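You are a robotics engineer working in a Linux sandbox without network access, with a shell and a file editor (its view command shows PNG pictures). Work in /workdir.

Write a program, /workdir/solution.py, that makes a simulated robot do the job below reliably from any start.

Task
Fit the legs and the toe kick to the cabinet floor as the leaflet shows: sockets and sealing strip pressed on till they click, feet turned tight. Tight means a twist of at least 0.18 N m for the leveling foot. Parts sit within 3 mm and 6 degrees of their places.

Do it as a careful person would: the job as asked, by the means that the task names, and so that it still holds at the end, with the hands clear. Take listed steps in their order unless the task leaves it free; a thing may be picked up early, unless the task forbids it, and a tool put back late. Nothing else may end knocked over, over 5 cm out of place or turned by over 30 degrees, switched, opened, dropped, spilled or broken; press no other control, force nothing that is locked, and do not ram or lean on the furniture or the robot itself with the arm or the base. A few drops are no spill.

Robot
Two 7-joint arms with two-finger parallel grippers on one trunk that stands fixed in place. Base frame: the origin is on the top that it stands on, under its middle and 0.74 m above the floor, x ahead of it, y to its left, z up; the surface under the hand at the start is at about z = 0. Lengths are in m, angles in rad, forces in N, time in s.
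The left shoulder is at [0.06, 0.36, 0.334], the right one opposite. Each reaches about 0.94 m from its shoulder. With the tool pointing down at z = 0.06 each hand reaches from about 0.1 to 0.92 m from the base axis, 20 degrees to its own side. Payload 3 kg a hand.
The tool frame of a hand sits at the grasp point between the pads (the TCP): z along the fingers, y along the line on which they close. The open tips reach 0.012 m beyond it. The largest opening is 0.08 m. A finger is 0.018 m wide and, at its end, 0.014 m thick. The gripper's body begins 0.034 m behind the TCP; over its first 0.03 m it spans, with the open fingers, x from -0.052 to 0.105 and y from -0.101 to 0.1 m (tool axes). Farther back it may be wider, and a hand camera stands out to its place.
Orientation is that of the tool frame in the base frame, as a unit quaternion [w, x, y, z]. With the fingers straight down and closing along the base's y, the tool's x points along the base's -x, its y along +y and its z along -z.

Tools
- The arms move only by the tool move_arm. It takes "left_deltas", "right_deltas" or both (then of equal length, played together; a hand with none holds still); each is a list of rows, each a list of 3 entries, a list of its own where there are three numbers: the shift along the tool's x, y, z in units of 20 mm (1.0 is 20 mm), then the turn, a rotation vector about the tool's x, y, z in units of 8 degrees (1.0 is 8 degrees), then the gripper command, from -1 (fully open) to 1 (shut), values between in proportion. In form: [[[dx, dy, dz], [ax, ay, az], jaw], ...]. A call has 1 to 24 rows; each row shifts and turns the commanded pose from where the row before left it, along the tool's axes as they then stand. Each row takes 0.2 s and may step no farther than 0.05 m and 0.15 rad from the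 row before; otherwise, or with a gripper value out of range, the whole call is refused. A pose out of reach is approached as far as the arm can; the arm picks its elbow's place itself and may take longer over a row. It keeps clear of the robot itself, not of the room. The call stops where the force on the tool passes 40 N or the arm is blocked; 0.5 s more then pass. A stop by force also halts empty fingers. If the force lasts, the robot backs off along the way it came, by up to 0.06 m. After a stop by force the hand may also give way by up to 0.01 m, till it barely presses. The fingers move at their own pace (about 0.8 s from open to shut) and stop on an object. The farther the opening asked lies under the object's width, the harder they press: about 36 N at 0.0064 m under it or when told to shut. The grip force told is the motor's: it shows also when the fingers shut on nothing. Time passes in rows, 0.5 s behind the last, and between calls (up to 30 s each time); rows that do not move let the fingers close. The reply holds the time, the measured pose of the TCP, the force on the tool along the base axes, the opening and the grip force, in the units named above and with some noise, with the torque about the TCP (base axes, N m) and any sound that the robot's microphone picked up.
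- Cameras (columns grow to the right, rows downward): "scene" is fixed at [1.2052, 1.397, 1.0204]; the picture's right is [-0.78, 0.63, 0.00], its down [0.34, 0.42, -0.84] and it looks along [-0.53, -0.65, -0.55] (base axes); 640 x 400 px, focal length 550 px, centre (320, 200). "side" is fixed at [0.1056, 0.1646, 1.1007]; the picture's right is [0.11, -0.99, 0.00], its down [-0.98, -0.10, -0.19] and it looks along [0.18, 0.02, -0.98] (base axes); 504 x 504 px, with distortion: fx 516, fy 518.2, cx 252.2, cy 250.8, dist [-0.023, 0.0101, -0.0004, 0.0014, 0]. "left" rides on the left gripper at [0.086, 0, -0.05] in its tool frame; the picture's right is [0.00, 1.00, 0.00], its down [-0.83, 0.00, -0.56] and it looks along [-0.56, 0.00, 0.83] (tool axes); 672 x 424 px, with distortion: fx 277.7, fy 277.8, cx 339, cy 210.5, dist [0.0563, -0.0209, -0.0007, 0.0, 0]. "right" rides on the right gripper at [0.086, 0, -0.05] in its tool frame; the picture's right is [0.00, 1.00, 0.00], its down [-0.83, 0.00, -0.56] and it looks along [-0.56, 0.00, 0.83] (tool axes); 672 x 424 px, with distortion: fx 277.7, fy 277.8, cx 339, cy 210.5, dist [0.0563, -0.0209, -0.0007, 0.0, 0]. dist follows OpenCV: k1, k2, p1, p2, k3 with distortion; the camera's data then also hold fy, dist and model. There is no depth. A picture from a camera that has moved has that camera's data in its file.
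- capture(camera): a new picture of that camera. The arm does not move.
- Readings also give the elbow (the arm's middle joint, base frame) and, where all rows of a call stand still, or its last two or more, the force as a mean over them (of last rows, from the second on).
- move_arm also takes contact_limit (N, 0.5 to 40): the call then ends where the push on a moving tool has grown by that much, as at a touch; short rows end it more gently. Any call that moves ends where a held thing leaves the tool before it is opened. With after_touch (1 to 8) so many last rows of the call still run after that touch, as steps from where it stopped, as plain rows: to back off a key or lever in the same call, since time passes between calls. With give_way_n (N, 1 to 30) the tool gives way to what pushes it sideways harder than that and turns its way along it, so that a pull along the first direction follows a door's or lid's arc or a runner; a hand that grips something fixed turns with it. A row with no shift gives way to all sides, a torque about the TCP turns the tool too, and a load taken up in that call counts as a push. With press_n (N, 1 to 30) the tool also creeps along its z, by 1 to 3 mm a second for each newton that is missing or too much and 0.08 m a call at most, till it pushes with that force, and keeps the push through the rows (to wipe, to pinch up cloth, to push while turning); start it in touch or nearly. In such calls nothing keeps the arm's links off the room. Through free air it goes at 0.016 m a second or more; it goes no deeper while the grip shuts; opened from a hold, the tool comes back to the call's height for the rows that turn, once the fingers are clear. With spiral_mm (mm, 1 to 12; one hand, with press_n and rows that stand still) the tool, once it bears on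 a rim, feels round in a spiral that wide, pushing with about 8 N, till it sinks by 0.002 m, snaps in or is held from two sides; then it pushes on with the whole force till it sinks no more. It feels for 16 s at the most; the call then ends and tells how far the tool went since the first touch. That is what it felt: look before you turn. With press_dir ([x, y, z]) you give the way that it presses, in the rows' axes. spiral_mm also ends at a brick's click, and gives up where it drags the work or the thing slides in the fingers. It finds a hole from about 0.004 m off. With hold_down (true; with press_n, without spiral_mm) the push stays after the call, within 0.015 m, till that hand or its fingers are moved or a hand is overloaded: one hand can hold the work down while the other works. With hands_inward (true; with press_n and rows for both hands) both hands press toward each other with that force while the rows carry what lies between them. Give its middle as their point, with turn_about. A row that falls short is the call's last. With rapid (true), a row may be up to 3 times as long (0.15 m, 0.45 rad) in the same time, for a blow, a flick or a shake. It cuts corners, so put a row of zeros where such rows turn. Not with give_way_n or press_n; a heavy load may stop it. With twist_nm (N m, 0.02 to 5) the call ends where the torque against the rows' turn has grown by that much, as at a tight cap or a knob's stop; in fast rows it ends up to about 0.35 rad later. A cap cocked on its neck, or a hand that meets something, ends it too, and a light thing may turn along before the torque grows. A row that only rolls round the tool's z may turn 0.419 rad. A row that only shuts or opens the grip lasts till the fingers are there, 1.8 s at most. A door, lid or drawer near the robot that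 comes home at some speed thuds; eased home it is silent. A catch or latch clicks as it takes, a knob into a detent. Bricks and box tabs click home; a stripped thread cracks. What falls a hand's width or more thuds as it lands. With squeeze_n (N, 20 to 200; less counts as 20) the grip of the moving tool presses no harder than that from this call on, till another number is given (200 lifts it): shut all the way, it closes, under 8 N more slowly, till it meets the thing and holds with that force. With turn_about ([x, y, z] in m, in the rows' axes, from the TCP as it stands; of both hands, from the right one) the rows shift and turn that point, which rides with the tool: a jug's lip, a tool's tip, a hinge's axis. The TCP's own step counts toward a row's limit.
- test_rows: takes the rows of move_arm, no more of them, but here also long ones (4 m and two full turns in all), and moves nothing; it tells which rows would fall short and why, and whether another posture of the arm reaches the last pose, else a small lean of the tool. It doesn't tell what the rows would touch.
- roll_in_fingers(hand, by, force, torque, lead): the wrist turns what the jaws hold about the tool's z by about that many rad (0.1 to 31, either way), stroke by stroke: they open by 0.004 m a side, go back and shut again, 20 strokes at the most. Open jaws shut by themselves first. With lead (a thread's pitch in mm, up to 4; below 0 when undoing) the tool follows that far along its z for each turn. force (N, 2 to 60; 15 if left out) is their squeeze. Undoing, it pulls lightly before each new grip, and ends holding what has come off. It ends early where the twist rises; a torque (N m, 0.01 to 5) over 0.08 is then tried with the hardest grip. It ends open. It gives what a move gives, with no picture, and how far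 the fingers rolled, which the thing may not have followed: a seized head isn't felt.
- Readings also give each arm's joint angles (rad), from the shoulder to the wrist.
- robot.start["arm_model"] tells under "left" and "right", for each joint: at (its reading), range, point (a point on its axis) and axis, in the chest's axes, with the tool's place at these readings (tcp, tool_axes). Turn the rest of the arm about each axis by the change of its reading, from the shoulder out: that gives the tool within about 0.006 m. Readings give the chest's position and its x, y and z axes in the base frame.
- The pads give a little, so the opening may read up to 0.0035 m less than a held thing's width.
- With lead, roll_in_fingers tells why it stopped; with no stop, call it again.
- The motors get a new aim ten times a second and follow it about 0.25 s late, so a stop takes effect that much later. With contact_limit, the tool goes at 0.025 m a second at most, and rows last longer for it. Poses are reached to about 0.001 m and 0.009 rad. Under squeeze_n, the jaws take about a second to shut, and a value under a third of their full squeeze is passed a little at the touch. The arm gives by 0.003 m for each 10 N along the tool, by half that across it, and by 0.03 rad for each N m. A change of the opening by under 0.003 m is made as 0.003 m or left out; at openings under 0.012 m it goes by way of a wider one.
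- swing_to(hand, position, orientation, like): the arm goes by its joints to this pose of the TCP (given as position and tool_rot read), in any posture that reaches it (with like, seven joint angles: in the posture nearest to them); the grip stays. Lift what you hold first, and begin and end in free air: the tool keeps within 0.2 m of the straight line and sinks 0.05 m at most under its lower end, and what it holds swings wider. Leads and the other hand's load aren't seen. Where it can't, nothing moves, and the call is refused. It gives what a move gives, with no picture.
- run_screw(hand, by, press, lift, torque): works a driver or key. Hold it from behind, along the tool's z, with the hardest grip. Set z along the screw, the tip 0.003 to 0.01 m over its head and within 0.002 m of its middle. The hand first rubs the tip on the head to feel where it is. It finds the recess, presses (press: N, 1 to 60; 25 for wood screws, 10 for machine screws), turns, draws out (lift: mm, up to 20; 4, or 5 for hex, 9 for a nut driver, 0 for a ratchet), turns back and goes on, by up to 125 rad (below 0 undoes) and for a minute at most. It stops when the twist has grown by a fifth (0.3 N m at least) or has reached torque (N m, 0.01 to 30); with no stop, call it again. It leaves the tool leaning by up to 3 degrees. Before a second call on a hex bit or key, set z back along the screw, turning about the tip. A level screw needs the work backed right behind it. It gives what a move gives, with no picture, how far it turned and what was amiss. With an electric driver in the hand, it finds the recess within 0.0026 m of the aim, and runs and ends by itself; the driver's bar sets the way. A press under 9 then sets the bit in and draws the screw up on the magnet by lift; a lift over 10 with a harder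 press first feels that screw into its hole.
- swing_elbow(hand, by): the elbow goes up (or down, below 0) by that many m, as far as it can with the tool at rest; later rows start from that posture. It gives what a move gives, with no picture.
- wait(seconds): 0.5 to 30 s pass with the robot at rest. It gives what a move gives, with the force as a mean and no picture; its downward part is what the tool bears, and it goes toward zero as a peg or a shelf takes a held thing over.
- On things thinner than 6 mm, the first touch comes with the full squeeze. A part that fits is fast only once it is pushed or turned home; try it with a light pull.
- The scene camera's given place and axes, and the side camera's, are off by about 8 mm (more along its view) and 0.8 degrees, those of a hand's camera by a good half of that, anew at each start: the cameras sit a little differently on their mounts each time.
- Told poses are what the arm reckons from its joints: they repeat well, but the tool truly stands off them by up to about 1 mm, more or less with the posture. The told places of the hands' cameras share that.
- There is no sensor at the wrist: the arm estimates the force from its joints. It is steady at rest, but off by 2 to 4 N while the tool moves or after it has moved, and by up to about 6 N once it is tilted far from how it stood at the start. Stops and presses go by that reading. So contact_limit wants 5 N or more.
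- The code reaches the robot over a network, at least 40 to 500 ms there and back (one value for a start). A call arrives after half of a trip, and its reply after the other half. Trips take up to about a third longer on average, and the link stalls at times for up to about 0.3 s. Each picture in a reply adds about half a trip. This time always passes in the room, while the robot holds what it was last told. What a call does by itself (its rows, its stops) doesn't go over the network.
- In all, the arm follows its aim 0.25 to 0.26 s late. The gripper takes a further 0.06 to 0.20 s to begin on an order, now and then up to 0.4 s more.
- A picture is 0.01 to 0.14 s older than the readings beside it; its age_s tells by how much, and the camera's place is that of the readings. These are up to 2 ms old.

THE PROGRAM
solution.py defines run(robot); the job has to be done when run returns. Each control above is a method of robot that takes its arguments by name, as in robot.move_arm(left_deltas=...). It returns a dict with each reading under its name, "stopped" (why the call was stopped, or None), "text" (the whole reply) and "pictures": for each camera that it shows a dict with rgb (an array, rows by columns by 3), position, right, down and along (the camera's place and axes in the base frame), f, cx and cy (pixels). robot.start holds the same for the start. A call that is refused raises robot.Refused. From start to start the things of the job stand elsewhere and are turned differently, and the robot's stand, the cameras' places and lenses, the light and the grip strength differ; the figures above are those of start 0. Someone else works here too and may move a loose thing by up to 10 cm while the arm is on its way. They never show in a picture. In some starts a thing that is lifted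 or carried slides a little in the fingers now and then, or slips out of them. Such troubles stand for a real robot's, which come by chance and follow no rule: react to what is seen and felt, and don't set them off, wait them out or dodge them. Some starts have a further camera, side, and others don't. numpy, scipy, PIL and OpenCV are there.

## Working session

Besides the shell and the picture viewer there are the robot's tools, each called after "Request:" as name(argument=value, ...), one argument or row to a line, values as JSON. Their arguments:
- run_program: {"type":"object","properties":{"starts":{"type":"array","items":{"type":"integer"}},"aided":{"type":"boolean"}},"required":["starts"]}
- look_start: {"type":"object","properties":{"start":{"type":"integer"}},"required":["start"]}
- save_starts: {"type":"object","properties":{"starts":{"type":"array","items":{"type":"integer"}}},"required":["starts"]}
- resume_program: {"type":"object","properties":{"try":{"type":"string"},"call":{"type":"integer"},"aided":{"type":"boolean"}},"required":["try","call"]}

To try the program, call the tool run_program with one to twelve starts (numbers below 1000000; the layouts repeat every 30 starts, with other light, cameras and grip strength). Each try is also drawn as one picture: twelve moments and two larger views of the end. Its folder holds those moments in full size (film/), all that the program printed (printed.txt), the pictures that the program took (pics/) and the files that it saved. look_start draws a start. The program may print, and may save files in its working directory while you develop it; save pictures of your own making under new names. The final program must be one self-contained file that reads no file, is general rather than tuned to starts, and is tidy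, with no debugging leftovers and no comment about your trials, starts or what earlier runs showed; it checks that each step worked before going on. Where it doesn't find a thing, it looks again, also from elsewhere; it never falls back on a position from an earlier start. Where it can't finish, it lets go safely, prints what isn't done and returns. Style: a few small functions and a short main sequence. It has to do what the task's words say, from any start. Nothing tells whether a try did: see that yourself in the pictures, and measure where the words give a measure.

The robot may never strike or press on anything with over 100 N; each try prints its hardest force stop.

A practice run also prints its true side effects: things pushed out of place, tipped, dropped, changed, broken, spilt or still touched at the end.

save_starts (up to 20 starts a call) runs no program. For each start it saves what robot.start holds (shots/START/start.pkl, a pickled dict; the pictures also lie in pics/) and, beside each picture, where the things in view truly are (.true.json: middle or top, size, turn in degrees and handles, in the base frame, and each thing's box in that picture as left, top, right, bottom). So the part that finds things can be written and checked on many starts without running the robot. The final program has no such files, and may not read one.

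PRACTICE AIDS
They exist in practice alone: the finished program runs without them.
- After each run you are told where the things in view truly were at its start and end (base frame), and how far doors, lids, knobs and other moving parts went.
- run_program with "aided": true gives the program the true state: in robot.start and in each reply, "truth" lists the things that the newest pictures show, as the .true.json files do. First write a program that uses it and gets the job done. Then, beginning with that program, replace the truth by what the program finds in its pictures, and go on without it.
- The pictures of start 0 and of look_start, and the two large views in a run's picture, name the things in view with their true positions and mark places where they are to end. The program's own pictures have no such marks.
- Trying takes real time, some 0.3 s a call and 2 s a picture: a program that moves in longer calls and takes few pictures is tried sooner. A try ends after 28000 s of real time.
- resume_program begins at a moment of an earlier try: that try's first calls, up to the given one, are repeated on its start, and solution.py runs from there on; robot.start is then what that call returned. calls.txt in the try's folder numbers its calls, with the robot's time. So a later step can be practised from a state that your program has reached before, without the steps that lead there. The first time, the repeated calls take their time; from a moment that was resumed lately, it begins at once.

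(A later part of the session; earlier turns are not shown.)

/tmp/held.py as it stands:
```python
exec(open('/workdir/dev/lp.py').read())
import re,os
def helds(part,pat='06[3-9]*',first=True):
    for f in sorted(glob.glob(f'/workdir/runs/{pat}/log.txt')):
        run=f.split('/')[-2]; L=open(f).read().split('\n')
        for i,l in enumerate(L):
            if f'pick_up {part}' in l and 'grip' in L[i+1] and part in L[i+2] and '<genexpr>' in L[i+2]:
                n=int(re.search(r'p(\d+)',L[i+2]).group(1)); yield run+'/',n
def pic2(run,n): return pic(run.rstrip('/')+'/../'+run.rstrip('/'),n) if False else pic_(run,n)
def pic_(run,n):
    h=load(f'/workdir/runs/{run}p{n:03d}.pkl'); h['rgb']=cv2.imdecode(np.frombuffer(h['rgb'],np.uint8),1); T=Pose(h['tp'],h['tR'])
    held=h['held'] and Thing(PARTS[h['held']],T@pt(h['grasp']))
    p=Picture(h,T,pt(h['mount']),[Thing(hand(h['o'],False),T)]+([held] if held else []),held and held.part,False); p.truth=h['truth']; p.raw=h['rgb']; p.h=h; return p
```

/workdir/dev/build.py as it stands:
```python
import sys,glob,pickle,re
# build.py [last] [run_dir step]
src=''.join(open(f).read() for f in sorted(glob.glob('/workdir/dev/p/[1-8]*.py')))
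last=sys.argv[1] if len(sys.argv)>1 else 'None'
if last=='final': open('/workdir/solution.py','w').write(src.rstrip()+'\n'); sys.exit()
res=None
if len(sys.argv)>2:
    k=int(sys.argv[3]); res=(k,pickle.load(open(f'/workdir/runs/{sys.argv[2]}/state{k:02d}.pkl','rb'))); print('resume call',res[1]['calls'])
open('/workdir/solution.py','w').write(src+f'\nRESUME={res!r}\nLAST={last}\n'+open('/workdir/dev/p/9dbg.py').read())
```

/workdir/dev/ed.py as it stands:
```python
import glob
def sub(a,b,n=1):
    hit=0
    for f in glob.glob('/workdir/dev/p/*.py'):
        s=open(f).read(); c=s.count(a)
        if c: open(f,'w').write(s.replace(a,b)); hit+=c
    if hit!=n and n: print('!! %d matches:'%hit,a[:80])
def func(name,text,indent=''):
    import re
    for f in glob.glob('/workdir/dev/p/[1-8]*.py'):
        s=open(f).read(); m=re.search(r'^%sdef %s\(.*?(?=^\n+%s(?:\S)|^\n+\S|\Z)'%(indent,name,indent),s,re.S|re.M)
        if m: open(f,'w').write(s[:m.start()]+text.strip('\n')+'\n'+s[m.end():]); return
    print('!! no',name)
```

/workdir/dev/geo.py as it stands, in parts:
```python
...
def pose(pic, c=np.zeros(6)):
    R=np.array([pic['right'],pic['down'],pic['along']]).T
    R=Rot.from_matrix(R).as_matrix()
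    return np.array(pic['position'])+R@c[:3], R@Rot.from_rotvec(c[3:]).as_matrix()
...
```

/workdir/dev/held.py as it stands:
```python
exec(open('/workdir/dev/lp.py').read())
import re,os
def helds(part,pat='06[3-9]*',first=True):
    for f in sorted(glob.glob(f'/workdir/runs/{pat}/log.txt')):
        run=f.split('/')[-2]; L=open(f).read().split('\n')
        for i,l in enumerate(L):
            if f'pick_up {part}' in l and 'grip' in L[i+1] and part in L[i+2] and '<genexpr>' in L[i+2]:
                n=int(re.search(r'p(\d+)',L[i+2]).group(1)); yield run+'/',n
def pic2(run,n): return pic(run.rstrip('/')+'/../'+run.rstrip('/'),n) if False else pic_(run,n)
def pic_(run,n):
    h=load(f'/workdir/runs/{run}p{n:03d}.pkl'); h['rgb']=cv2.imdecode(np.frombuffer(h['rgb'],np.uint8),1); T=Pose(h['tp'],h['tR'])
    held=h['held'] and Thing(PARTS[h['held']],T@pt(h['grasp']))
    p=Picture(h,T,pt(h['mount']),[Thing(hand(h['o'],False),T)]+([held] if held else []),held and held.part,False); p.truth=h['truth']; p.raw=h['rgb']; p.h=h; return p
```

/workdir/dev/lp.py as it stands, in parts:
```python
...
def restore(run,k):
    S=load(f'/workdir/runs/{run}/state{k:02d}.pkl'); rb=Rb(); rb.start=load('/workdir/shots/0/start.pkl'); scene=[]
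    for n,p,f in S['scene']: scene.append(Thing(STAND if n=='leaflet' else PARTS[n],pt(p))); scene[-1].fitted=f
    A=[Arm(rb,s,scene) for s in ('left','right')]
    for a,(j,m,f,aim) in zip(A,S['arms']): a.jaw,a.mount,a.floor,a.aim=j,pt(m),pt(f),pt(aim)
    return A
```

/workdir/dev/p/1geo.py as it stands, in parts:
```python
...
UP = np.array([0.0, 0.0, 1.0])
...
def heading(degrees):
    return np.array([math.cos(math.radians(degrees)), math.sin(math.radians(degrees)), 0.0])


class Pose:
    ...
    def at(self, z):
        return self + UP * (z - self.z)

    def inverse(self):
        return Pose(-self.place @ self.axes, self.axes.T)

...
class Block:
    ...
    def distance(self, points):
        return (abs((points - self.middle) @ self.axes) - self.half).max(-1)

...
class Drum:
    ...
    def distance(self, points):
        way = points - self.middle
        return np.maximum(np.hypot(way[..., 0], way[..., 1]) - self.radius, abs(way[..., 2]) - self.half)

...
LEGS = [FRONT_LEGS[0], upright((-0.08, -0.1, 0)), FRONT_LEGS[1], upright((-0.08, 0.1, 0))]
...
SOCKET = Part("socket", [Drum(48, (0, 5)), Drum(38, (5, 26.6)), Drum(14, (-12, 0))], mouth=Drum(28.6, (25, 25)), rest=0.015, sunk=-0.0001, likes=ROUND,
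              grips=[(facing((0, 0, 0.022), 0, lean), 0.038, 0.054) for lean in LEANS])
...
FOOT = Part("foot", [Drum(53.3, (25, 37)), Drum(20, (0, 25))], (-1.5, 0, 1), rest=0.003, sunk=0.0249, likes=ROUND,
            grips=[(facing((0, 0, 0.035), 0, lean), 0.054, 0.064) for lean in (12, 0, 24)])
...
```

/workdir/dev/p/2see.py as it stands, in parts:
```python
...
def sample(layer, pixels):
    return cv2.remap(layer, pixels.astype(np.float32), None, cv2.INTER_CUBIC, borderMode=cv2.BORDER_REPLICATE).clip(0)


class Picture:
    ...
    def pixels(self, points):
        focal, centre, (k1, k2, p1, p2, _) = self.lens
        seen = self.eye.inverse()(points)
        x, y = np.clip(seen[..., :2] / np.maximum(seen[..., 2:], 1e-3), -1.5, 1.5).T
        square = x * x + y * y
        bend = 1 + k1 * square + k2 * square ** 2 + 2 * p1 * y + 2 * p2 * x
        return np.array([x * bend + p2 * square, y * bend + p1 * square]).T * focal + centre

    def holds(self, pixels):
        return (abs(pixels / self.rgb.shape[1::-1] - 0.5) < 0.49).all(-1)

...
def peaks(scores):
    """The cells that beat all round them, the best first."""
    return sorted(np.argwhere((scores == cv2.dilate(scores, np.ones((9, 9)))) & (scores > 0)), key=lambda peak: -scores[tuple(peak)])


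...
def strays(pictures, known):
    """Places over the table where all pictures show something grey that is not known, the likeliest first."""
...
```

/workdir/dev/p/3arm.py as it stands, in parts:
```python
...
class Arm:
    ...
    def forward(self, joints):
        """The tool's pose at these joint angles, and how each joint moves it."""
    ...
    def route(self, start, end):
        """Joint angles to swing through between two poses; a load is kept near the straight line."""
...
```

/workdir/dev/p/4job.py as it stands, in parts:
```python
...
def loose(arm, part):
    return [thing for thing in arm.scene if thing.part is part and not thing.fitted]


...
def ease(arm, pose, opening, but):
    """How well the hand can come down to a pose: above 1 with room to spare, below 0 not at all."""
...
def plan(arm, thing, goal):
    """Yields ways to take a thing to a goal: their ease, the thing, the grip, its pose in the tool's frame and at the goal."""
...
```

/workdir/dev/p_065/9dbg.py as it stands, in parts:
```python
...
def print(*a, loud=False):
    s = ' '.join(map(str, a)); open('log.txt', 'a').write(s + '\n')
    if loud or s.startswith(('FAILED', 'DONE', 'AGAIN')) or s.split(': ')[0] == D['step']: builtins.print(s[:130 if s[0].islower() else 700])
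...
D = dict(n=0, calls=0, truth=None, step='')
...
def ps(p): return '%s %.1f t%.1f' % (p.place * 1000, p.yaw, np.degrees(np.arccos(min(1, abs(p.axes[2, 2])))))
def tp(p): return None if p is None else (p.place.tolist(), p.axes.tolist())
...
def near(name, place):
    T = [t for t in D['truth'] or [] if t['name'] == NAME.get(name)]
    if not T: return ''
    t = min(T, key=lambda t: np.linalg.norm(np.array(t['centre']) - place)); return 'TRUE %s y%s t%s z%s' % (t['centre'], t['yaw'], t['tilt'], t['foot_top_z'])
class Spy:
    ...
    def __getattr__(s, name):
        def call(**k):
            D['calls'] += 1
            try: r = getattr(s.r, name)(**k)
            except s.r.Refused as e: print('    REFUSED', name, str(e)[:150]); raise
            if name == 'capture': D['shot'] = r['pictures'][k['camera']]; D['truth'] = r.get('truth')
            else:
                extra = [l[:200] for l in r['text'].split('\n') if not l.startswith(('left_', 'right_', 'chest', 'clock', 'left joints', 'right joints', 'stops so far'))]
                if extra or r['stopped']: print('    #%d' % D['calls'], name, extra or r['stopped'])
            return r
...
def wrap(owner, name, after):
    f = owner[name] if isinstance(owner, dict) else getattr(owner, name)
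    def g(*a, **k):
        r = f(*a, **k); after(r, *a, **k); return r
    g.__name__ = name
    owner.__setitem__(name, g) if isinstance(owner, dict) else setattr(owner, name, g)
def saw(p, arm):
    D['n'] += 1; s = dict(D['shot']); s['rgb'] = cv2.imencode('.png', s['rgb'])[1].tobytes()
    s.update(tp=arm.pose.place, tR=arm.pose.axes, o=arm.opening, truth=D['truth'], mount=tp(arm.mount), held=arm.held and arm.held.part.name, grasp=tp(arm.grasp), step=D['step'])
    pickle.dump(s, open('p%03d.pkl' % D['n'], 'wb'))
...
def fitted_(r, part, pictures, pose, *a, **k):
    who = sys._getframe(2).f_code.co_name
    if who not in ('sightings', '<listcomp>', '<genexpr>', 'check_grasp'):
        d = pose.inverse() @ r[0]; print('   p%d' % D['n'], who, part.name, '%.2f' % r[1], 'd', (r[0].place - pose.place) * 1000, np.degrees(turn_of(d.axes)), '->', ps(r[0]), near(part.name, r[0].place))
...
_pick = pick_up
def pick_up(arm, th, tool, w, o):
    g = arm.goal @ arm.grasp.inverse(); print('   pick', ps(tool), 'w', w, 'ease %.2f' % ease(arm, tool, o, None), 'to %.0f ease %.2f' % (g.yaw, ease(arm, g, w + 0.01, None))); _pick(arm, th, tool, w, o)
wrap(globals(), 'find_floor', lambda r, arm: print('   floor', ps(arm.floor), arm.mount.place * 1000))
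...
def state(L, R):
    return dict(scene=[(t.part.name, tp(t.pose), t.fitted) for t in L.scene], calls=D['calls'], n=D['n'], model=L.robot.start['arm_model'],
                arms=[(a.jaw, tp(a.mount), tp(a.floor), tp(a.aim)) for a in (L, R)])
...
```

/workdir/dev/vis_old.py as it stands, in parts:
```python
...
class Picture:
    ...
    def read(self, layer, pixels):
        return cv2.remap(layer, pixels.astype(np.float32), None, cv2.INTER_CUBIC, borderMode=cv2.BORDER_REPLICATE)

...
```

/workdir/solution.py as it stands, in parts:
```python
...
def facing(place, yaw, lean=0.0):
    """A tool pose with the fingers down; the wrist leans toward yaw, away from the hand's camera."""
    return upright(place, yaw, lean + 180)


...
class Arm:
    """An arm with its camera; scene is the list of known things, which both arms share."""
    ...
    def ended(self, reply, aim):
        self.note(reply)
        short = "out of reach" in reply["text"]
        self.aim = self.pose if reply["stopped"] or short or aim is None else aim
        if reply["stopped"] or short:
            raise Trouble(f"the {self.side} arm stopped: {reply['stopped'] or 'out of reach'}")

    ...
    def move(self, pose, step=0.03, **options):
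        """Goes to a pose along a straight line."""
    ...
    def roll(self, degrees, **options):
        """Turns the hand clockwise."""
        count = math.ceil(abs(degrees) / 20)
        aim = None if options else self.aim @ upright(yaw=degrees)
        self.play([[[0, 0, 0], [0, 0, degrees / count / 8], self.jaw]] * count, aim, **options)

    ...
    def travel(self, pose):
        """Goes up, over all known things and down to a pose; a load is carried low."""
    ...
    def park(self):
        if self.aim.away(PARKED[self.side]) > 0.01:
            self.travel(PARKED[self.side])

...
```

View /workdir/runs/067_start41/film.png

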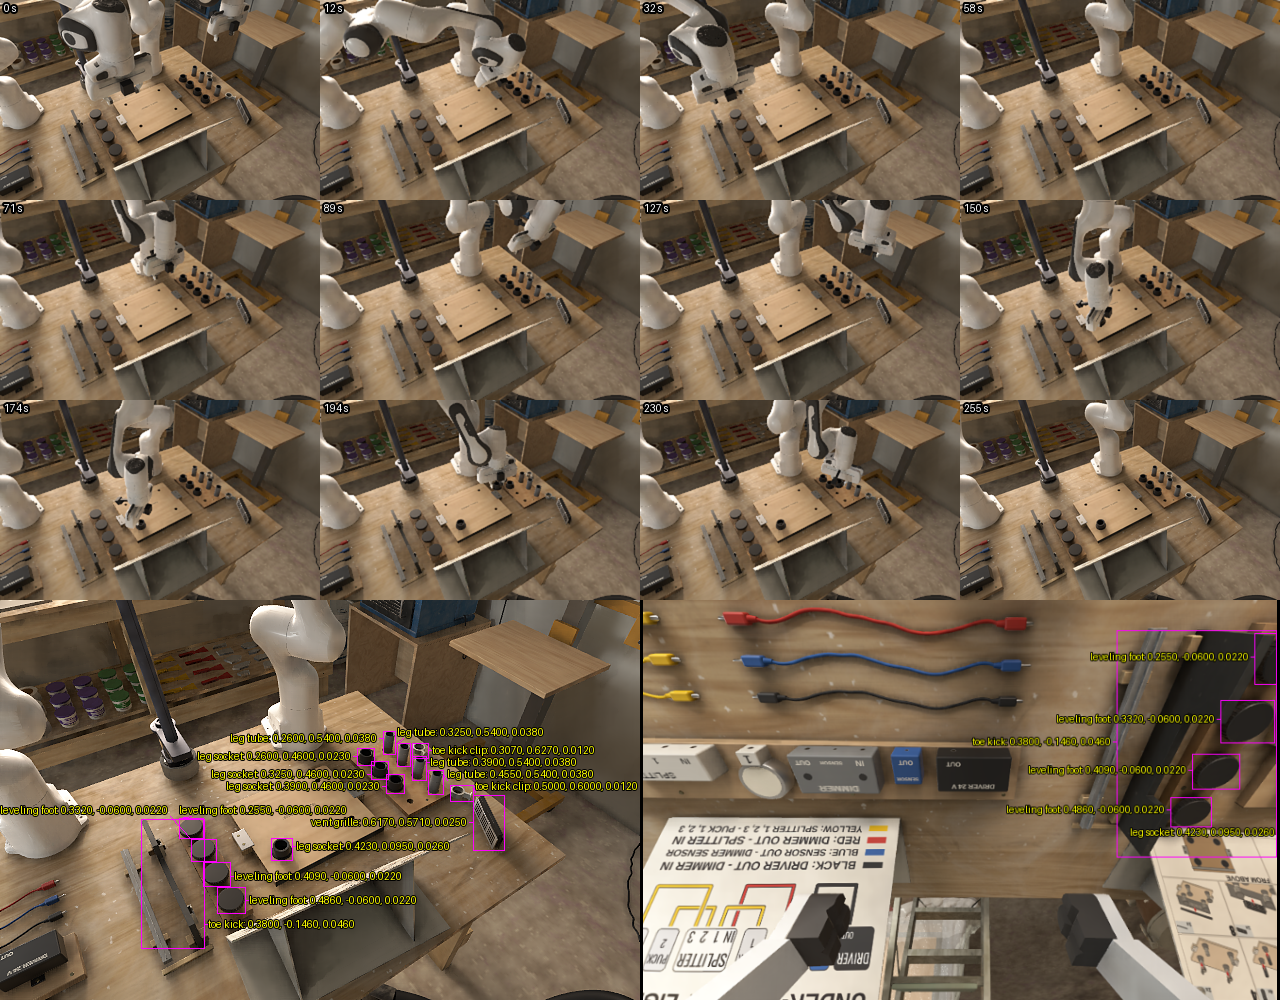

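```bash
cd /workdir/dev; python3 - <<'E'
from ed import *
sub("def saw(p, arm):","def saw(p, arm, *a):")
sub("""    g = arm.goal @ arm.grasp.inverse(); print('   pick', ps(tool), 'w', w, 'ease %.2f' % ease(arm, tool, o, None), 'to %.0f ease %.2f' % (g.yaw, ease(arm, g, w + 0.01, None))); _pick(arm, th, tool, w, o)""",
"""    g = (arm.goal or tool) @ arm.grasp.inverse(); print('   pick', 'FALLEN' * th.fallen, ps(tool), 'w', w, 'ease %.2f' % ease(arm, tool, o, th), 'to %.0f ease %.2f' % (g.yaw, ease(arm, g, w + 0.01, th))); _pick(arm, th, tool, w, o)
def pf(p): return '%s axis %s tilt %.0f' % (p.place * 1000, np.round(p.axes[:, 2] * 10, 1), p.tilt)
wrap(globals(), 'strays', lambda r, *a: print('   p%d strays' % D['n'], [(p[:2] * 1000).round().tolist() for p in r[:4]]))
wrap(globals(), 'lying', lambda r, part, pics, point, known: print('   p%d lying' % D['n'], part.name, len(pics), 'views at', point * 1000, '%.2f' % r[1], r[0] and pf(r[0]), near(part.name, point)))
wrap(Arm, 'feel', lambda r, arm: print('    feel', ps(arm.pose), arm.reply['stopped']))""")
sub("if extra or r['stopped']: print('    #%d' % D['calls'], name, extra or r['stopped'])",
    "if extra or r['stopped']: print('    #%d' % D['calls'], name, extra or r['stopped'], *([np.array(k['position']) * 1000, np.round(k['like'], 2).tolist(), r[k['hand'] + '_position'], r[k['hand'] + '_joint angles']] if name == 'swing_to' else []))")
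sub("scene=[(t.part.name, tp(t.pose), t.fitted) for t in L.scene]","scene=[(t.part.name, tp(t.pose), t.fitted) for t in L.scene if not t.fallen]")
sub("if who not in ('sightings', '<listcomp>', '<genexpr>', 'check_grasp')","if who not in ('sightings', '<listcomp>', '<genexpr>', 'check_grasp', 'lying')")
E
python3 build.py 4
```

```text
(no output)
```

Request:
run_program(
  starts=[41],
  aided=true,
)

```text
start 41: the program ran to its end; ended at 961 s after 390 calls; force stops 0; side effects: none; picture: runs/068_start41/film.png
truly, at the start (base frame, m): leg tube middle [0.26, 0.54, 0.038], turned 0.0 degrees; leg tube middle [0.325, 0.54, 0.038], turned 0.0 degrees; leg tube middle [0.39, 0.54, 0.038], turned 0.0 degrees; leg tube middle [0.455, 0.54, 0.038], turned 0.0 degrees; toe kick clip middle [0.307, 0.627, 0.012], turned -102.0 degrees; toe kick clip middle [0.5, 0.6, 0.012], turned -62.0 degrees; toe kick middle [0.38, -0.146, 0.046], turned -180.0 degrees; vent grille middle [0.617, 0.571, 0.025], turned -27.0 degrees; leg socket middle [0.26, 0.46, 0.023], turned 0.0 degrees; leveling foot middle [0.255, -0.06, 0.022], turned 0.0 degrees; leg socket middle [0.325, 0.46, 0.023], turned 0.0 degrees; leveling foot middle [0.332, -0.06, 0.022], turned 0.0 degrees; leg socket middle [0.39, 0.46, 0.023], turned 0.0 degrees; leveling foot middle [0.409, -0.06, 0.022], turned 0.0 degrees; leg socket middle [0.455, 0.46, 0.023], turned 0.0 degrees; leveling foot middle [0.486, -0.06, 0.022], turned 0.0 degrees
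truly, at the end (base frame, m): leg tube middle [0.26, 0.54, 0.038], turned 0.0 degrees; leg tube middle [0.325, 0.54, 0.038], turned 0.0 degrees; leg tube middle [0.39, 0.54, 0.038], turned 0.0 degrees; leg tube middle [0.455, 0.54, 0.038], turned 0.0 degrees; toe kick clip middle [0.307, 0.627, 0.012], turned -102.0 degrees; toe kick clip middle [0.5, 0.6, 0.012], turned -62.0 degrees; toe kick middle [0.38, -0.146, 0.046], turned -180.0 degrees; vent grille middle [0.617, 0.571, 0.025], turned -27.0 degrees; leg socket middle [0.26, 0.46, 0.023], turned 0.0 degrees; leveling foot middle [0.255, -0.06, 0.022], turned 0.0 degrees; leg socket middle [0.263, 0.095, 0.026], turned 0.0 degrees; leveling foot middle [0.332, -0.06, 0.022], turned 0.0 degrees; leg socket middle [0.423, 0.095, 0.026], turned -82.0 degrees; leveling foot middle [0.409, -0.06, 0.022], turned 0.0 degrees; leg socket middle [0.435, 0.238, 0.038], turned -46.0 degrees; leveling foot middle [0.486, -0.06, 0.022], turned 0.0 degrees
fit_socket: the left arm stopped: stopped (left hand): the held thing left the tool; the commanded pose is now the measured one
DONE real 1439
```

```bash
cd /workdir/runs/068_start41; cut -c1-250 log.txt | head -120
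```

```text
STEP 0 size_up call 0 real 0 cpu 0
   p7 find_floor leaflet 0.93 d [-0.6  4.3  0. ] [0.  0.  0.3] -> [555.7 109.8   0. ] -5.0 t0.0 
   floor [342.8 195.6  18. ] 0.0 t0.0 [ 89.1   2.9 -47.5]
    toe kick [ 379.8 -149.5    0. ] -0.0 t0.0 TRUE [0.38, -0.146, 0.046] y-180.0 t0 z[0.0, 0.092]
    sealing strip [ 380.2 -214.6   12. ] -0.0 t0.0 
    {'foot': 4, 'toe kick': 1, 'sealing strip': 1}
STEP 1 size_up call 24 real 69 cpu 20
   p17 find_floor leaflet 0.79 d [0.3 5.6 0. ] [ 0.   0.  -0.2] -> [555.8 109.2   0. ] -5.2 t0.0 
   floor [343.1 195.   18. ] -0.0 t0.0 [ 83.7   4.  -40.6]
    clip [492.3 595.3   0. ] 28.5 t0.0 TRUE [0.5, 0.6, 0.012] y-62.0 t0 z[0.0, 0.023]
    clip [298.2 629.5   0. ] -11.6 t0.0 TRUE [0.307, 0.627, 0.012] y-102.0 t0 z[0.0, 0.023]
    grille [617.  570.7   0. ] -26.7 t0.0 TRUE [0.617, 0.571, 0.025] y-27.0 t0 z[0.0, 0.051]
    {'socket': 4, 'tube': 4, 'clip': 2, 'grille': 1}
STEP 2 fit_socket call 49 real 181 cpu 52
   pick  [455.3 459.9  37. ] 142.5 t0.0 w 0.038 ease 1.02 to 37 ease 1.02
   p22 pick_up socket 0.96 d [-0.3  0.3  0. ] [0. 0. 0.] -> [455.1 460.2  15. ] -0.0 t0.0 TRUE [0.455, 0.46, 0.023] y0.0 t0 z[0.003, 0.042]
    grip 38.0 39.8
    REFUSED swing_to it found no way there; nothing moved
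    #61 swing_to ['stopped (left hand): the held thing left the tool; the commanded pose is now the measured one'] [452.3 230.9 100. ] [0.81, 0.14, -0.47, 2.62, 0.16, 0.5, 1.46] [0.4516, 0.2304, 0.1004] [0.78, 0.138, -0.44, 2.62, 0.152, 0.501, 1.477]
fit_socket: the left arm stopped: stopped (left hand): the held thing left the tool; the commanded pose is now the measured one
   p29 strays [[246.0, -80.0], [326.0, -80.0], [50.0, 284.0], [410.0, -80.0]]
   p35 lying socket 6 views at [246. -80.  21.] 0.34 [ 286.7 -117.3   40.7] axis [-0.1 10.  -0.1] tilt 90 TRUE [0.435, 0.238, 0.038] y-46.0 t33 z[0.005, 0.07]
    REFUSED swing_to it found no way there; nothing moved
   p41 lying socket 6 views at [326. -80.  21.] 0.31 [ 291.2 -104.8   30. ] axis [ 0.4  0.8 10. ] tilt 5 TRUE [0.435, 0.238, 0.038] y-46.0 t33 z[0.005, 0.07]
   p48 strays [[326.0, -80.0], [242.0, -76.0], [50.0, 284.0], [406.0, -80.0]]
    REFUSED swing_to it found no way there; nothing moved
   p54 lying socket 6 views at [326. -80.  21.] 0.32 [ 328.7 -111.6   50.4] axis [ 5.9  0.7 -8.1] tilt 144 TRUE [0.435, 0.238, 0.038] y-46.0 t33 z[0.005, 0.07]
   p60 lying socket 6 views at [242. -76.  21.] 0.18 [ 215.4 -115.    25.6] axis [ -0.1  -0.8 -10. ] tilt 175 TRUE [0.435, 0.238, 0.038] y-46.0 t33 z[0.005, 0.07]
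   p67 strays [[698.0, -132.0], [326.0, -80.0], [242.0, -76.0], [406.0, -80.0]]
   p69 lying socket 2 views at [ 698. -132.   21.] 0.19 [ 668.4 -172.8   21.9] axis [10.  -0.6 -0.4] tilt 92 TRUE [0.435, 0.238, 0.038] y-46.0 t33 z[0.005, 0.07]
    REFUSED swing_to it found no way there; nothing moved
   p75 lying socket 6 views at [326. -80.  21.] 0.36 [ 287.8 -120.7   50.6] axis [-6.7 -0.4 -7.4] tilt 138 TRUE [0.435, 0.238, 0.038] y-46.0 t33 z[0.005, 0.07]
    clip [492.2 595.1   0. ] 28.5 t0.0 TRUE [0.5, 0.6, 0.012] y-62.0 t0 z[0.0, 0.023]
    clip [298.  629.4   0. ] -11.6 t0.0 TRUE [0.307, 0.627, 0.012] y-102.0 t0 z[0.0, 0.023]
    grille [617.5 570.3   0. ] -27.1 t0.0 TRUE [0.617, 0.571, 0.025] y-27.0 t0 z[0.0, 0.051]
    {'socket': 3, 'tube': 4, 'clip': 2, 'grille': 1}
   pick  [390.  459.7  37. ] 120.0 t0.0 w 0.038 ease 1.01 to 37 ease 1.02
   p76 pick_up socket 0.95 d [0.2 0.5 0. ] [0. 0. 0.] -> [390.2 460.2  15. ] -0.0 t0.0 TRUE [0.39, 0.46, 0.023] y0.0 t0 z[0.003, 0.042]
    grip 38.2 39.5
   p77 held socket 0.70 d [-0.2 -0.1  0.6] [ 0. -0. -0.] -> [450.8 116.2  65.9] 37.6 t0.2 TRUE [0.451, 0.117, 0.073] y-82.0 t0 z[0.053, 0.092]
   p77 offer hole 1.00 d [-0.3 -0.1  0. ] [0. 0. 0.] -> [422.8  94.9  18. ] -0.0 t0.0 
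    sink -3.6 off [-0.1  0.3 -3.6] f [-1.2 -0.6  6.3]
    #224 move_arm ['heard: snap']
    press True off [-0.2 -0.   0.7] f [-0.1 -2.8  0.3]
STEP 3 fit_socket call 227 real 821 cpu 205
   p84 strays [[326.0, -80.0], [246.0, -80.0], [58.0, 284.0], [406.0, -80.0]]
    REFUSED swing_to it found no way there; nothing moved
   p90 lying socket 6 views at [326. -80.  21.] 0.30 [ 291.  -103.9   30. ] axis [ 0.4  0.4 10. ] tilt 3 TRUE [0.423, 0.095, 0.026] y-82.0 t0 z[0.006, 0.045]
   p96 lying socket 6 views at [246. -80.  21.] 0.34 [ 264.8 -118.3   48.9] axis [ 5.5 -3.2 -7.8] tilt 141 TRUE [0.423, 0.095, 0.026] y-82.0 t0 z[0.006, 0.045]
   p103 strays [[326.0, -80.0], [242.0, -76.0], [50.0, 284.0], [406.0, -80.0]]
    REFUSED swing_to it found no way there; nothing moved
   p109 lying socket 6 views at [326. -80.  21.] 0.30 [ 294.9 -108.1   28.9] axis [ 0.6 -0.1 10. ] tilt 3 TRUE [0.423, 0.095, 0.026] y-82.0 t0 z[0.006, 0.045]
   p115 lying socket 6 views at [242. -76.  21.] 0.19 [ 216.9 -114.6   28.6] axis [-0.2  0.6 10. ] tilt 4 TRUE [0.423, 0.095, 0.026] y-82.0 t0 z[0.006, 0.045]
   p122 strays [[698.0, -132.0], [242.0, -80.0], [326.0, -80.0], [406.0, -80.0]]
   p124 lying socket 2 views at [ 698. -132.   21.] 0.22 [589.3 -98.4 149.2] axis [ 6.5 -1.9 -7.3] tilt 137 TRUE [0.423, 0.095, 0.026] y-82.0 t0 z[0.006, 0.045]
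   p130 lying socket 6 views at [242. -80.  21.] 0.18 [ 215.1 -116.8   26. ] axis [ -0.5   0.  -10. ] tilt 177 TRUE [0.423, 0.095, 0.026] y-82.0 t0 z[0.006, 0.045]
    clip [492.2 595.4   0. ] 28.4 t0.0 TRUE [0.5, 0.6, 0.012] y-62.0 t0 z[0.0, 0.023]
    clip [298.  629.7   0. ] -11.2 t0.0 TRUE [0.307, 0.627, 0.012] y-102.0 t0 z[0.0, 0.023]
    grille [617.3 570.7   0. ] -27.1 t0.0 TRUE [0.617, 0.571, 0.025] y-27.0 t0 z[0.0, 0.051]
    {'socket': 2, 'tube': 4, 'clip': 2, 'grille': 1}
   pick  [325.1 460.   37. ] -52.5 t30.0 w 0.038 ease 1.01 to -53 ease 1.02
   p131 pick_up socket 0.98 d [-0.2 -0.1  0. ] [0. 0. 0.] -> [324.9 459.9  15. ] -0.0 t0.0 TRUE [0.325, 0.46, 0.023] y0.0 t0 z[0.003, 0.042]
    grip 38.0 39.4
   p132 held socket 1.00 d [-0.2  0.   0.7] [-0.  0.  0.] -> [284.2  67.4  65.8] -52.4 t0.2 TRUE [0.284, 0.068, 0.072] y0.0 t0 z[0.053, 0.092]
   p132 offer hole 1.00 d [-0.1 -0.2  0. ] [0. 0. 0.] -> [263.   94.8  18. ] -0.0 t0.0 
    sink -4.9 off [ 0.3  0.3 -4.9] f [-1.4  0.4  1.8]
    #387 move_arm ['heard: snap']
    press True off [0.2 0.2 0.9] f [-1.7 -0.7 -5.1]
DONE real 1439
```

```bash
cd /workdir/runs; grep -c REFUSED 06[3-6]*/log.txt | tr '\n' ' '; echo; grep -h -B3 REFUSED 06[35]*/log.txt | cut -c1-170 | head -40; sed -n '/def swing/,/def park/p' /workdir/dev/p_065/3arm.py; sed -n 54,64p 068_start41/calls.txt
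cd /workdir/dev; cat > /tmp/r1.py <<'E'
exec(open('/workdir/dev/held.py').read())
L,R=restore('068_start41/',2)
goal=fetchgoal=None
th=sorted(loose(L,SOCKET),key=lambda t:-t.pose.place[0])[0]
hole=L.floor@LEGS[0]
_,_,(tool,w,o),grasp,goal=max(plan(L,th,hole),key=lambda o:min(o[0],1))
L.scene.remove(th); L.held=th; L.grasp=grasp; L.opening=0.038
a=tool.at(0.1); b=(goal@grasp.inverse()+heading(37)*0.035).at(0.1)
for j in L.route(a,b): print(np.round(j,2),ps(L.forward(j)[0]))
print(L.model['range'])
E
python3 /tmp/r1.py
```

```text
063_start1/log.txt:0 063_start10/log.txt:0 063_start11/log.txt:0 063_start12/log.txt:0 063_start13/log.txt:0 063_start14/log.txt:0 063_start2/log.txt:0 063_start5/log.txt:0 063_start6/log.txt:0 063_start7/log.txt:0 063_start8/log.txt:0 063_start9/log.txt:0 064_start2/log.txt:0 065_start12/log.txt:0 065_start14/log.txt:0 065_start15/log.txt:0 065_start16/log.txt:0 065_start17/log.txt:0 065_start18/log.txt:0 065_start32/log.txt:0 065_start35/log.txt:0 065_start38/log.txt:0 065_start41/log.txt:0 065_start44/log.txt:0 065_start47/log.txt:0 066_start1/log.txt:0 066_start10/log.txt:1 066_start13/log.txt:1 066_start15/log.txt:0 066_start19/log.txt:0 066_start3/log.txt:0 066_start4/log.txt:1 066_start41/log.txt:1 066_start5/log.txt:1 066_start6/log.txt:1 066_start7/log.txt:0 066_start9/log.txt:1 
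    def swing(self, pose, joints):
        try:
            self.ended(self.robot.swing_to(hand=self.side, position=pose.place.tolist(), like=joints.tolist(),
                                           orientation=np.roll(Rotation.from_matrix(pose.axes).as_quat(), 1).tolist()), pose)
        except self.robot.Refused:
            self.move(pose)

    def travel(self, pose):
        """Goes up, over all known things and down to a pose."""
        for height in (0.16, 0.2, 0.24, 0.28, 0.35) if self.scene else (0.35,):
            start, end = (one.at(max(one.z, height)) for one in (self.aim, pose))
            joints = [self.posture(one)[0] for one in (start, end)]
            if self.clearance([self.forward(between)[0] for between in np.linspace(*joints, 12)], self.opening) > 0.025:
                break
        if start.z > self.aim.z:
            self.move(start)
        if abs(joints[1] - joints[0])[0] > 1.8:
            self.swing(self.forward(sum(joints) / 2)[0], sum(joints) / 2)
        self.swing(end, joints[1])
        if end.z > pose.z:
            self.move(pose)

    def park(self):
54 136.5 s move_arm
55 139.0 s move_arm
56 140.5 s move_arm
57 142.1 s move_arm
58 143.8 s move_arm
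59 145.6 s move_arm
60 150.8 s swing_to
61 152.6 s move_arm
62 154.0 s move_arm
63 154.9 s move_arm
64 158.1 s swing_to
[ 1.12  0.39 -1.22  2.64  0.82  0.5   1.66] [455.3  459.88 100.  ] 142.5 t0.0
[ 1.11  0.18 -1.01  2.66  0.33  0.52  0.5 ] [453.89 345.28 100.  ] 40.3 t6.4
[ 0.81  0.14 -0.47  2.62  0.16  0.5  -0.89] [452.49 230.68 100.  ] -62.2 t5.6
[ 0.56  0.2   0.    2.53  0.    0.41 -2.32] [451.08 116.08 100.  ] -165.0 t0.0
[[-2.86  2.86]
 [-1.73  1.73]
 [-2.86  2.86]
 [ 0.1   3.04]
 [-2.86  2.86]
 [-0.58  3.12]
 [-3.65  2.08]]
```

```bash
cd /workdir/dev; python3 build.py None; cat >> /workdir/solution.py <<'E'

def run(robot):
    scene = []; L, R = Arm(robot, 'left', scene), Arm(robot, 'right', scene)
    R.park()
    P = builtins.print
    def sw(pose, j):
        try:
            r = robot.swing_to(hand='left', position=pose.place.tolist(), like=j.tolist(), orientation=np.roll(Rotation.from_matrix(pose.axes).as_quat(), 1).tolist()); L.ended(r, pose); return 'ok ' + str(r['left_joint angles'])
        except robot.Refused as e: return 'REFUSED ' + str(e)
    for z in (0.1, 0.13, 0.07):
      for ya, yb in ((142.5, 37), (120, 37), (0, 37)):
        a, b = facing((0.455, 0.46, z), ya), facing((0.451, 0.116, z), yb)
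        if z < 0.1: a, b = facing((0.455, 0.33, z), ya), facing((0.451, 0.06, z), yb)
        L.move(L.aim.at(0.2)); L.travel(a.at(0.16)); L.move(a)
        P(z, ya, 'at', L.reply['left_joint angles'])
        L.held = True; S = L.route(a, b); L.held = None
        for j in S[1:]: P('   ', np.round(j, 2).tolist(), ps(L.forward(j)[0]), sw(L.forward(j)[0], j))
E
```

```text
(no output)
```

Request:
run_program(
  starts=[41],
  aided=true,
)

```text
start 41: the program ran to its end; ended at 145 s after 71 calls; force stops 0; side effects: none; picture: runs/069_start41/film.png
truly, at the start (base frame, m): leg tube middle [0.26, 0.54, 0.038], turned 0.0 degrees; leg tube middle [0.325, 0.54, 0.038], turned 0.0 degrees; leg tube middle [0.39, 0.54, 0.038], turned 0.0 degrees; leg tube middle [0.455, 0.54, 0.038], turned 0.0 degrees; toe kick clip middle [0.307, 0.627, 0.012], turned -102.0 degrees; toe kick clip middle [0.5, 0.6, 0.012], turned -62.0 degrees; toe kick middle [0.38, -0.146, 0.046], turned -180.0 degrees; vent grille middle [0.617, 0.571, 0.025], turned -27.0 degrees; leg socket middle [0.26, 0.46, 0.023], turned 0.0 degrees; leveling foot middle [0.255, -0.06, 0.022], turned 0.0 degrees; leg socket middle [0.325, 0.46, 0.023], turned 0.0 degrees; leveling foot middle [0.332, -0.06, 0.022], turned 0.0 degrees; leg socket middle [0.39, 0.46, 0.023], turned 0.0 degrees; leveling foot middle [0.409, -0.06, 0.022], turned 0.0 degrees; leg socket middle [0.455, 0.46, 0.023], turned 0.0 degrees; leveling foot middle [0.486, -0.06, 0.022], turned 0.0 degrees
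truly, at the end (base frame, m): leg tube middle [0.26, 0.54, 0.038], turned 0.0 degrees; leg tube middle [0.325, 0.54, 0.038], turned 0.0 degrees; leg tube middle [0.39, 0.54, 0.038], turned 0.0 degrees; leg tube middle [0.455, 0.54, 0.038], turned 0.0 degrees; toe kick clip middle [0.307, 0.627, 0.012], turned -102.0 degrees; toe kick clip middle [0.5, 0.6, 0.012], turned -62.0 degrees; toe kick middle [0.38, -0.146, 0.046], turned -180.0 degrees; vent grille middle [0.617, 0.571, 0.025], turned -27.0 degrees; leg socket middle [0.26, 0.46, 0.023], turned 0.0 degrees; leveling foot middle [0.255, -0.06, 0.022], turned 0.0 degrees; leg socket middle [0.325, 0.46, 0.023], turned 0.0 degrees; leveling foot middle [0.332, -0.06, 0.022], turned 0.0 degrees; leg socket middle [0.39, 0.46, 0.023], turned 0.0 degrees; leveling foot middle [0.409, -0.06, 0.022], turned 0.0 degrees; leg socket middle [0.455, 0.46, 0.023], turned 0.0 degrees; leveling foot middle [0.486, -0.06, 0.022], turned 0.0 degrees
.3 230.7 100. ] 24.7 t0.0 ok [0.278, 0.108, 0.04, 2.684, -0.012, 0.346, 0.763]
    [0.56, 0.2, 0.0, 2.53, -0.0, 0.41, 1.2] [451. 116. 100.] 37.0 t0.0 ok [0.541, 0.204, 0.017, 2.531, -0.009, 0.407, 1.208]
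0.13 142.5 at [-1.765, -0.529, 1.653, 2.635, 0.927, 0.686, 1.59]
    [0.02, -0.03, 0.01, 2.75, 0.0, 0.43, 1.8] [453.7 345.3 130. ] 101.2 t0.0 ok [-0.098, -0.033, 0.138, 2.747, 0.012, 0.428, 1.798]
    [0.3, 0.01, 0.02, 2.69, -0.0, 0.44, 1.53] [452.3 230.7 130. ] 69.1 t0.0 ok [0.049, 0.014, 0.271, 2.686, -0.016, 0.445, 1.539]
    [0.56, 0.12, 0.0, 2.53, -0.0, 0.49, 1.2] [451. 116. 130.] 37.0 t0.0 ok [0.548, 0.122, 0.009, 2.531, -0.005, 0.492, 1.21]
0.13 120 at [-0.756, 0.0, 0.508, 2.704, 0.003, 0.438, 1.84]
    [0.03, -0.03, 0.01, 2.75, 0.0, 0.43, 1.65] [453.7 345.3 130. ] 92.3 t0.0 ok [-0.044, -0.035, 0.084, 2.749, -0.002, 0.424, 1.656]
    [0.3, 0.01, 0.01, 2.69, -0.0, 0.44, 1.45] [452.3 230.7 130. ] 64.7 t0.0 ok [0.099, 0.014, 0.218, 2.686, -0.007, 0.443, 1.454]
    [0.56, 0.12, 0.0, 2.53, -0.0, 0.49, 1.2] [451. 116. 130.] 37.0 t0.0 ok [0.56, 0.124, -0.003, 2.529, 0.0, 0.492, 1.204]
0.13 0 at [-0.227, -0.002, -0.021, 2.705, -0.002, 0.44, -0.25]
    [0.03, -0.03, 0.01, 2.75, -0.0, 0.43, 0.25] [453.7 345.3 130. ] 12.3 t0.0 ok [-0.084, -0.033, 0.124, 2.751, 0.019, 0.424, 0.241]
    [0.31, 0.01, 0.01, 2.69, -0.0, 0.44, 0.75] [452.3 230.7 130. ] 24.7 t0.0 ok [0.052, 0.014, 0.265, 2.684, -0.01, 0.445, 0.757]
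    [0.56, 0.12, 0.0, 2.53, -0.0, 0.49, 1.2] [451. 116. 130.] 37.0 t0.0 ok [0.548, 0.124, 0.012, 2.531, -0.005, 0.489, 1.21]
0.07 142.5 at [2.138, -0.344, -2.231, 2.667, -0.817, 0.372, -3.138]
    [-0.08, 0.26, 0.42, 2.6, -0.3, 0.34, -0.95] [453. 195.  70.] -89.7 t1.7 ok [-0.059, 0.26, 0.4, 2.601, -0.295, 0.347, -0.958]
    [0.65, 0.35, 0.0, 2.41, -0.0, 0.38, 1.3] [451.  60.  70.] 37.0 t0.0 ok [0.648, 0.349, 0.007, 2.414, -0.01, 0.375, 1.309]
0.07 120 at [-1.953, -0.361, 2.203, 2.662, 0.855, 0.389, 1.555]
    [0.88, 0.26, -0.42, 2.6, 0.3, 0.35, 1.54] [453. 195.  70.] 77.9 t1.9 ok [0.852, 0.258, -0.398, 2.601, 0.291, 0.347, 1.546]
    [0.65, 0.35, 0.0, 2.41, -0.0, 0.38, 1.3] [451.  60.  70.] 37.0 t0.0 ok [0.66, 0.351, -0.003, 2.41, -0.003, 0.382, 1.306]
0.07 0 at [0.073, 0.178, 0.002, 2.724, 0.002, 0.243, 0.077]
    [0.39, 0.23, 0.01, 2.63, -0.0, 0.28, 0.72] [453. 195.  70.] 18.5 t0.0 ok [0.391, 0.232, 0.007, 2.63, 0.0, 0.278, 0.724]
    [0.65, 0.35, 0.0, 2.41, -0.0, 0.38, 1.3] [451.  60.  70.] 37.0 t0.0 ok [0.677, 0.349, -0.021, 2.41, 0.007, 0.384, 1.297]
```

```bash
cd /workdir/runs/069_start41; cut -c1-200 printed.txt | head -14; grep -c REFUSED printed.txt
```

```text
0.1 142.5 at [-1.92, -0.55, 1.841, 2.618, 1.023, 0.627, 1.527]
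    [1.11, 0.18, -1.01, 2.66, 0.33, 0.52, 1.68] [453.7 345.3 100. ] 107.9 t6.3 ok [1.134, 0.195, -1.031, 2.658, 0.365, 0.525, 1.655]
    [0.81, 0.14, -0.47, 2.62, 0.16, 0.5, 1.46] [452.3 230.7 100. ] 72.3 t5.6 ok [0.819, 0.145, -0.475, 2.618, 0.164, 0.499, 1.459]
    [0.56, 0.2, 0.0, 2.53, -0.0, 0.41, 1.2] [451. 116. 100.] 37.0 t0.0 ok [0.55, 0.204, 0.007, 2.527, -0.002, 0.41, 1.206]
0.1 120 at [-0.756, 0.108, 0.478, 2.7, -0.155, 0.347, 1.962]
    [0.34, 0.07, -0.29, 2.74, 0.05, 0.33, 1.62] [453.7 345.3 100. ] 92.2 t0.3 ok [0.298, 0.072, -0.251, 2.742, 0.042, 0.333, 1.618]
    [0.46, 0.11, -0.14, 2.68, 0.02, 0.35, 1.43] [452.3 230.7 100. ] 64.5 t0.4 ok [0.415, 0.106, -0.094, 2.686, 0.003, 0.349, 1.445]
    [0.56, 0.2, 0.0, 2.53, -0.0, 0.41, 1.2] [451. 116. 100.] 37.0 t0.0 ok [0.501, 0.202, 0.052, 2.529, -0.028, 0.412, 1.225]
0.1 0 at [-0.225, 0.098, -0.021, 2.698, 0.007, 0.349, -0.248]
    [0.03, 0.07, 0.01, 2.74, -0.0, 0.33, 0.25] [453.7 345.3 100. ] 12.3 t0.0 ok [-0.04, 0.068, 0.073, 2.745, -0.012, 0.328, 0.262]
    [0.31, 0.11, 0.01, 2.68, -0.0, 0.35, 0.75] [452.3 230.7 100. ] 24.7 t0.0 ok [0.278, 0.108, 0.04, 2.684, -0.012, 0.346, 0.763]
    [0.56, 0.2, 0.0, 2.53, -0.0, 0.41, 1.2] [451. 116. 100.] 37.0 t0.0 ok [0.541, 0.204, 0.017, 2.531, -0.009, 0.407, 1.208]
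0.13 142.5 at [-1.765, -0.529, 1.653, 2.635, 0.927, 0.686, 1.59]
    [0.02, -0.03, 0.01, 2.75, 0.0, 0.43, 1.8] [453.7 345.3 130. ] 101.2 t0.0 ok [-0.098, -0.033, 0.138, 2.747, 0.012, 0.428, 1.798]
0
```

```bash
cd /workdir/dev; cat > /tmp/r2.py <<'E'
exec(open('/workdir/dev/held.py').read())
L,R=restore('068_start41/',2)
P=[pic_('068_start41/',n) for n in range(23,30)]
ground = np.dstack(np.meshgrid(np.arange(0.05, 0.7, 0.004), np.arange(-0.3, 0.67, 0.004), [0.021]))
ims=[]
for p in P:
    px=p.pixels(ground); ims.append((sample(p.raw.astype(np.float32),px)*p.holds(px)[...,None]).clip(0,255).astype(np.uint8))
G=[np.where(p.holds(p.pixels(ground)), sample(p.hues, p.pixels(ground)) @ (-1, 0, 1), -200) for p in P]
g=np.hstack([cv2.cvtColor(np.uint8((x+200).clip(0,255)),cv2.COLOR_GRAY2RGB) for x in G])
cv2.imwrite('/tmp/m.png',cv2.resize(np.vstack([np.hstack(ims),g])[...,::-1],None,fx=1.5,fy=1.5))
E
python3 /tmp/r2.py
```

```text
(no output)
```

View /tmp/m.png

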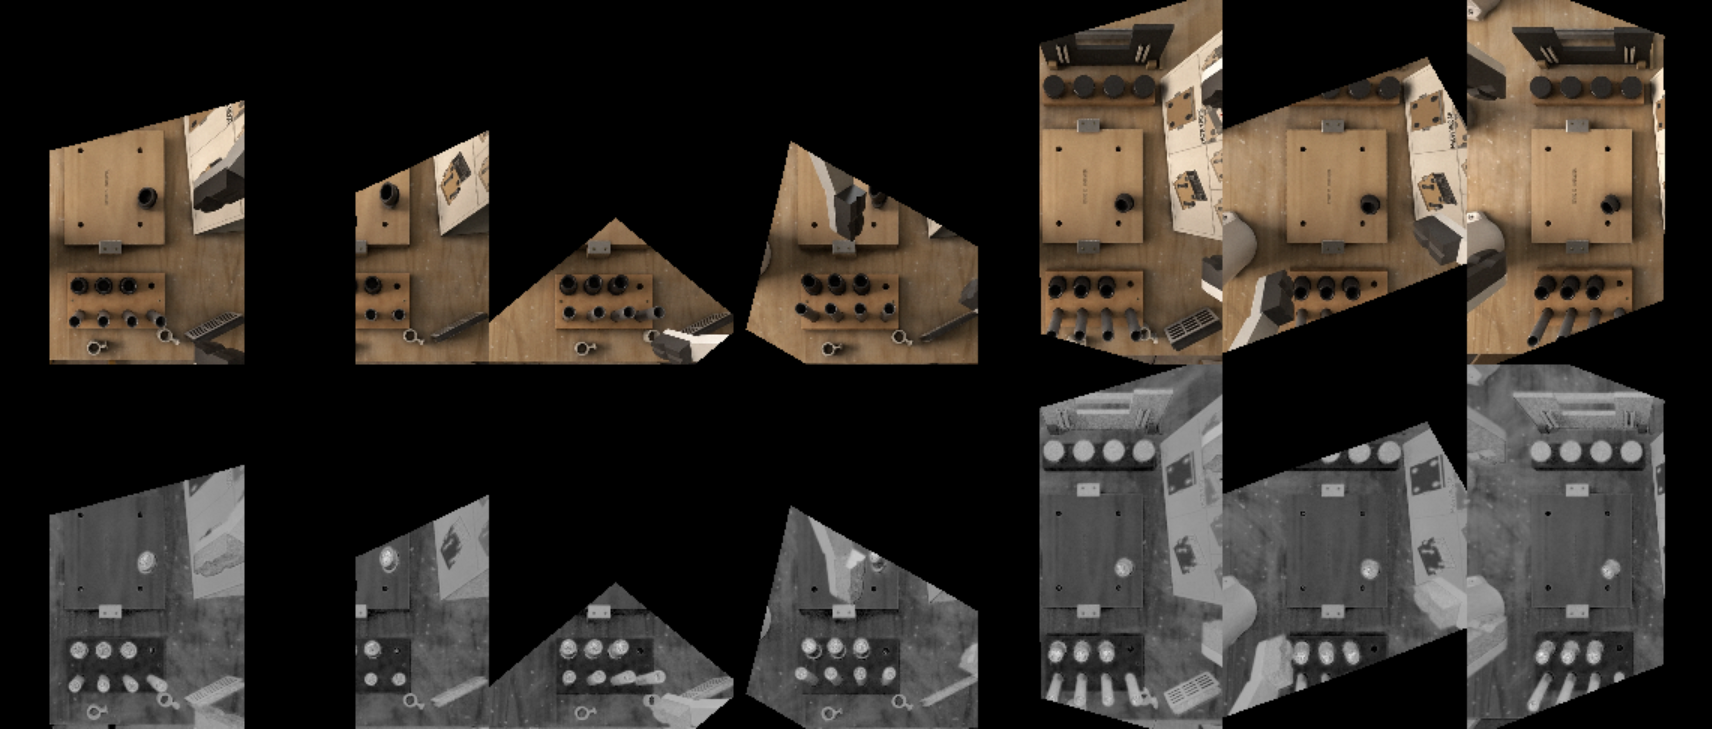

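```bash
cd /workdir/dev; cat >> /tmp/r2.py <<'E'
def strays2(pictures, known, zs=(0.021,0.03,0.04)):
    best=0
    for z in zs:
        ground = np.dstack(np.meshgrid(np.arange(0.1, 0.7, 0.004), np.arange(-0.3, 0.67, 0.004), [z]))
        views = [(picture, picture.pixels(ground)) for picture in pictures]
        greys = np.sort([np.where(picture.holds(pixels), sample(picture.hues, pixels) @ (-1, 0, 1), np.inf) for picture, pixels in views], axis=0)
        counts = np.isfinite(greys[1]) & (np.min([thing.distance(ground+UP*h) for thing in known for h in (0,0.012)], 0) > 0.002)
        grey = np.where(counts, greys[0] - np.median(greys[0, counts]), 0).clip(0)
        s=cv2.GaussianBlur(grey ** 2, (0, 0), 2.5)
        print(z,[(np.round(ground[i,j,:2]*1000).tolist(),int(s[i,j])) for i,j in peaks(s)[:6]])
        ims.append(np.uint8((grey*1.5).clip(0,255)))
ims=[]
th=sorted(loose(L,SOCKET),key=lambda t:-t.pose.place[0])[0]; L.scene.remove(th)
print([(t.part.name,ps(t.pose)) for t in L.scene if t.part in (FOOT,)])
print(np.array(strays(P,L.scene)[:6])*1000)
strays2(P,L.scene)
cv2.imwrite('/tmp/m.png',cv2.resize(np.hstack(ims),None,fx=2,fy=2))
E
python3 /tmp/r2.py
```

```text
[('foot', '[332.71 -59.71   3.  ] -0.0 t0.0'), ('foot', '[255.4  -59.81   3.  ] -0.0 t0.0'), ('foot', '[485.42 -59.77   3.  ] -0.0 t0.0'), ('foot', '[409.91 -59.98   3.  ] -0.0 t0.0')]
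[[246. -80.  21.]
 [326. -80.  21.]
 [ 50. 284.  21.]
 [410. -80.  21.]
 [106. 320.  21.]
 [ 50. 344.  21.]]
0.021 [([100.0, 320.0], 6449), ([340.0, -172.0], 4393), ([416.0, -172.0], 4254), ([320.0, -92.0], 3418), ([240.0, -88.0], 3345), ([596.0, -120.0], 3163)]
0.03 [([104.0, 316.0], 6311), ([344.0, 36.0], 6161), ([364.0, -204.0], 5966), ([340.0, -168.0], 4105), ([420.0, -164.0], 3808), ([564.0, 148.0], 3734)]
0.04 [([112.0, 312.0], 6273), ([368.0, -196.0], 5946), ([344.0, 40.0], 5883), ([564.0, 140.0], 5108), ([560.0, 92.0], 5001), ([576.0, 288.0], 4209)]
```

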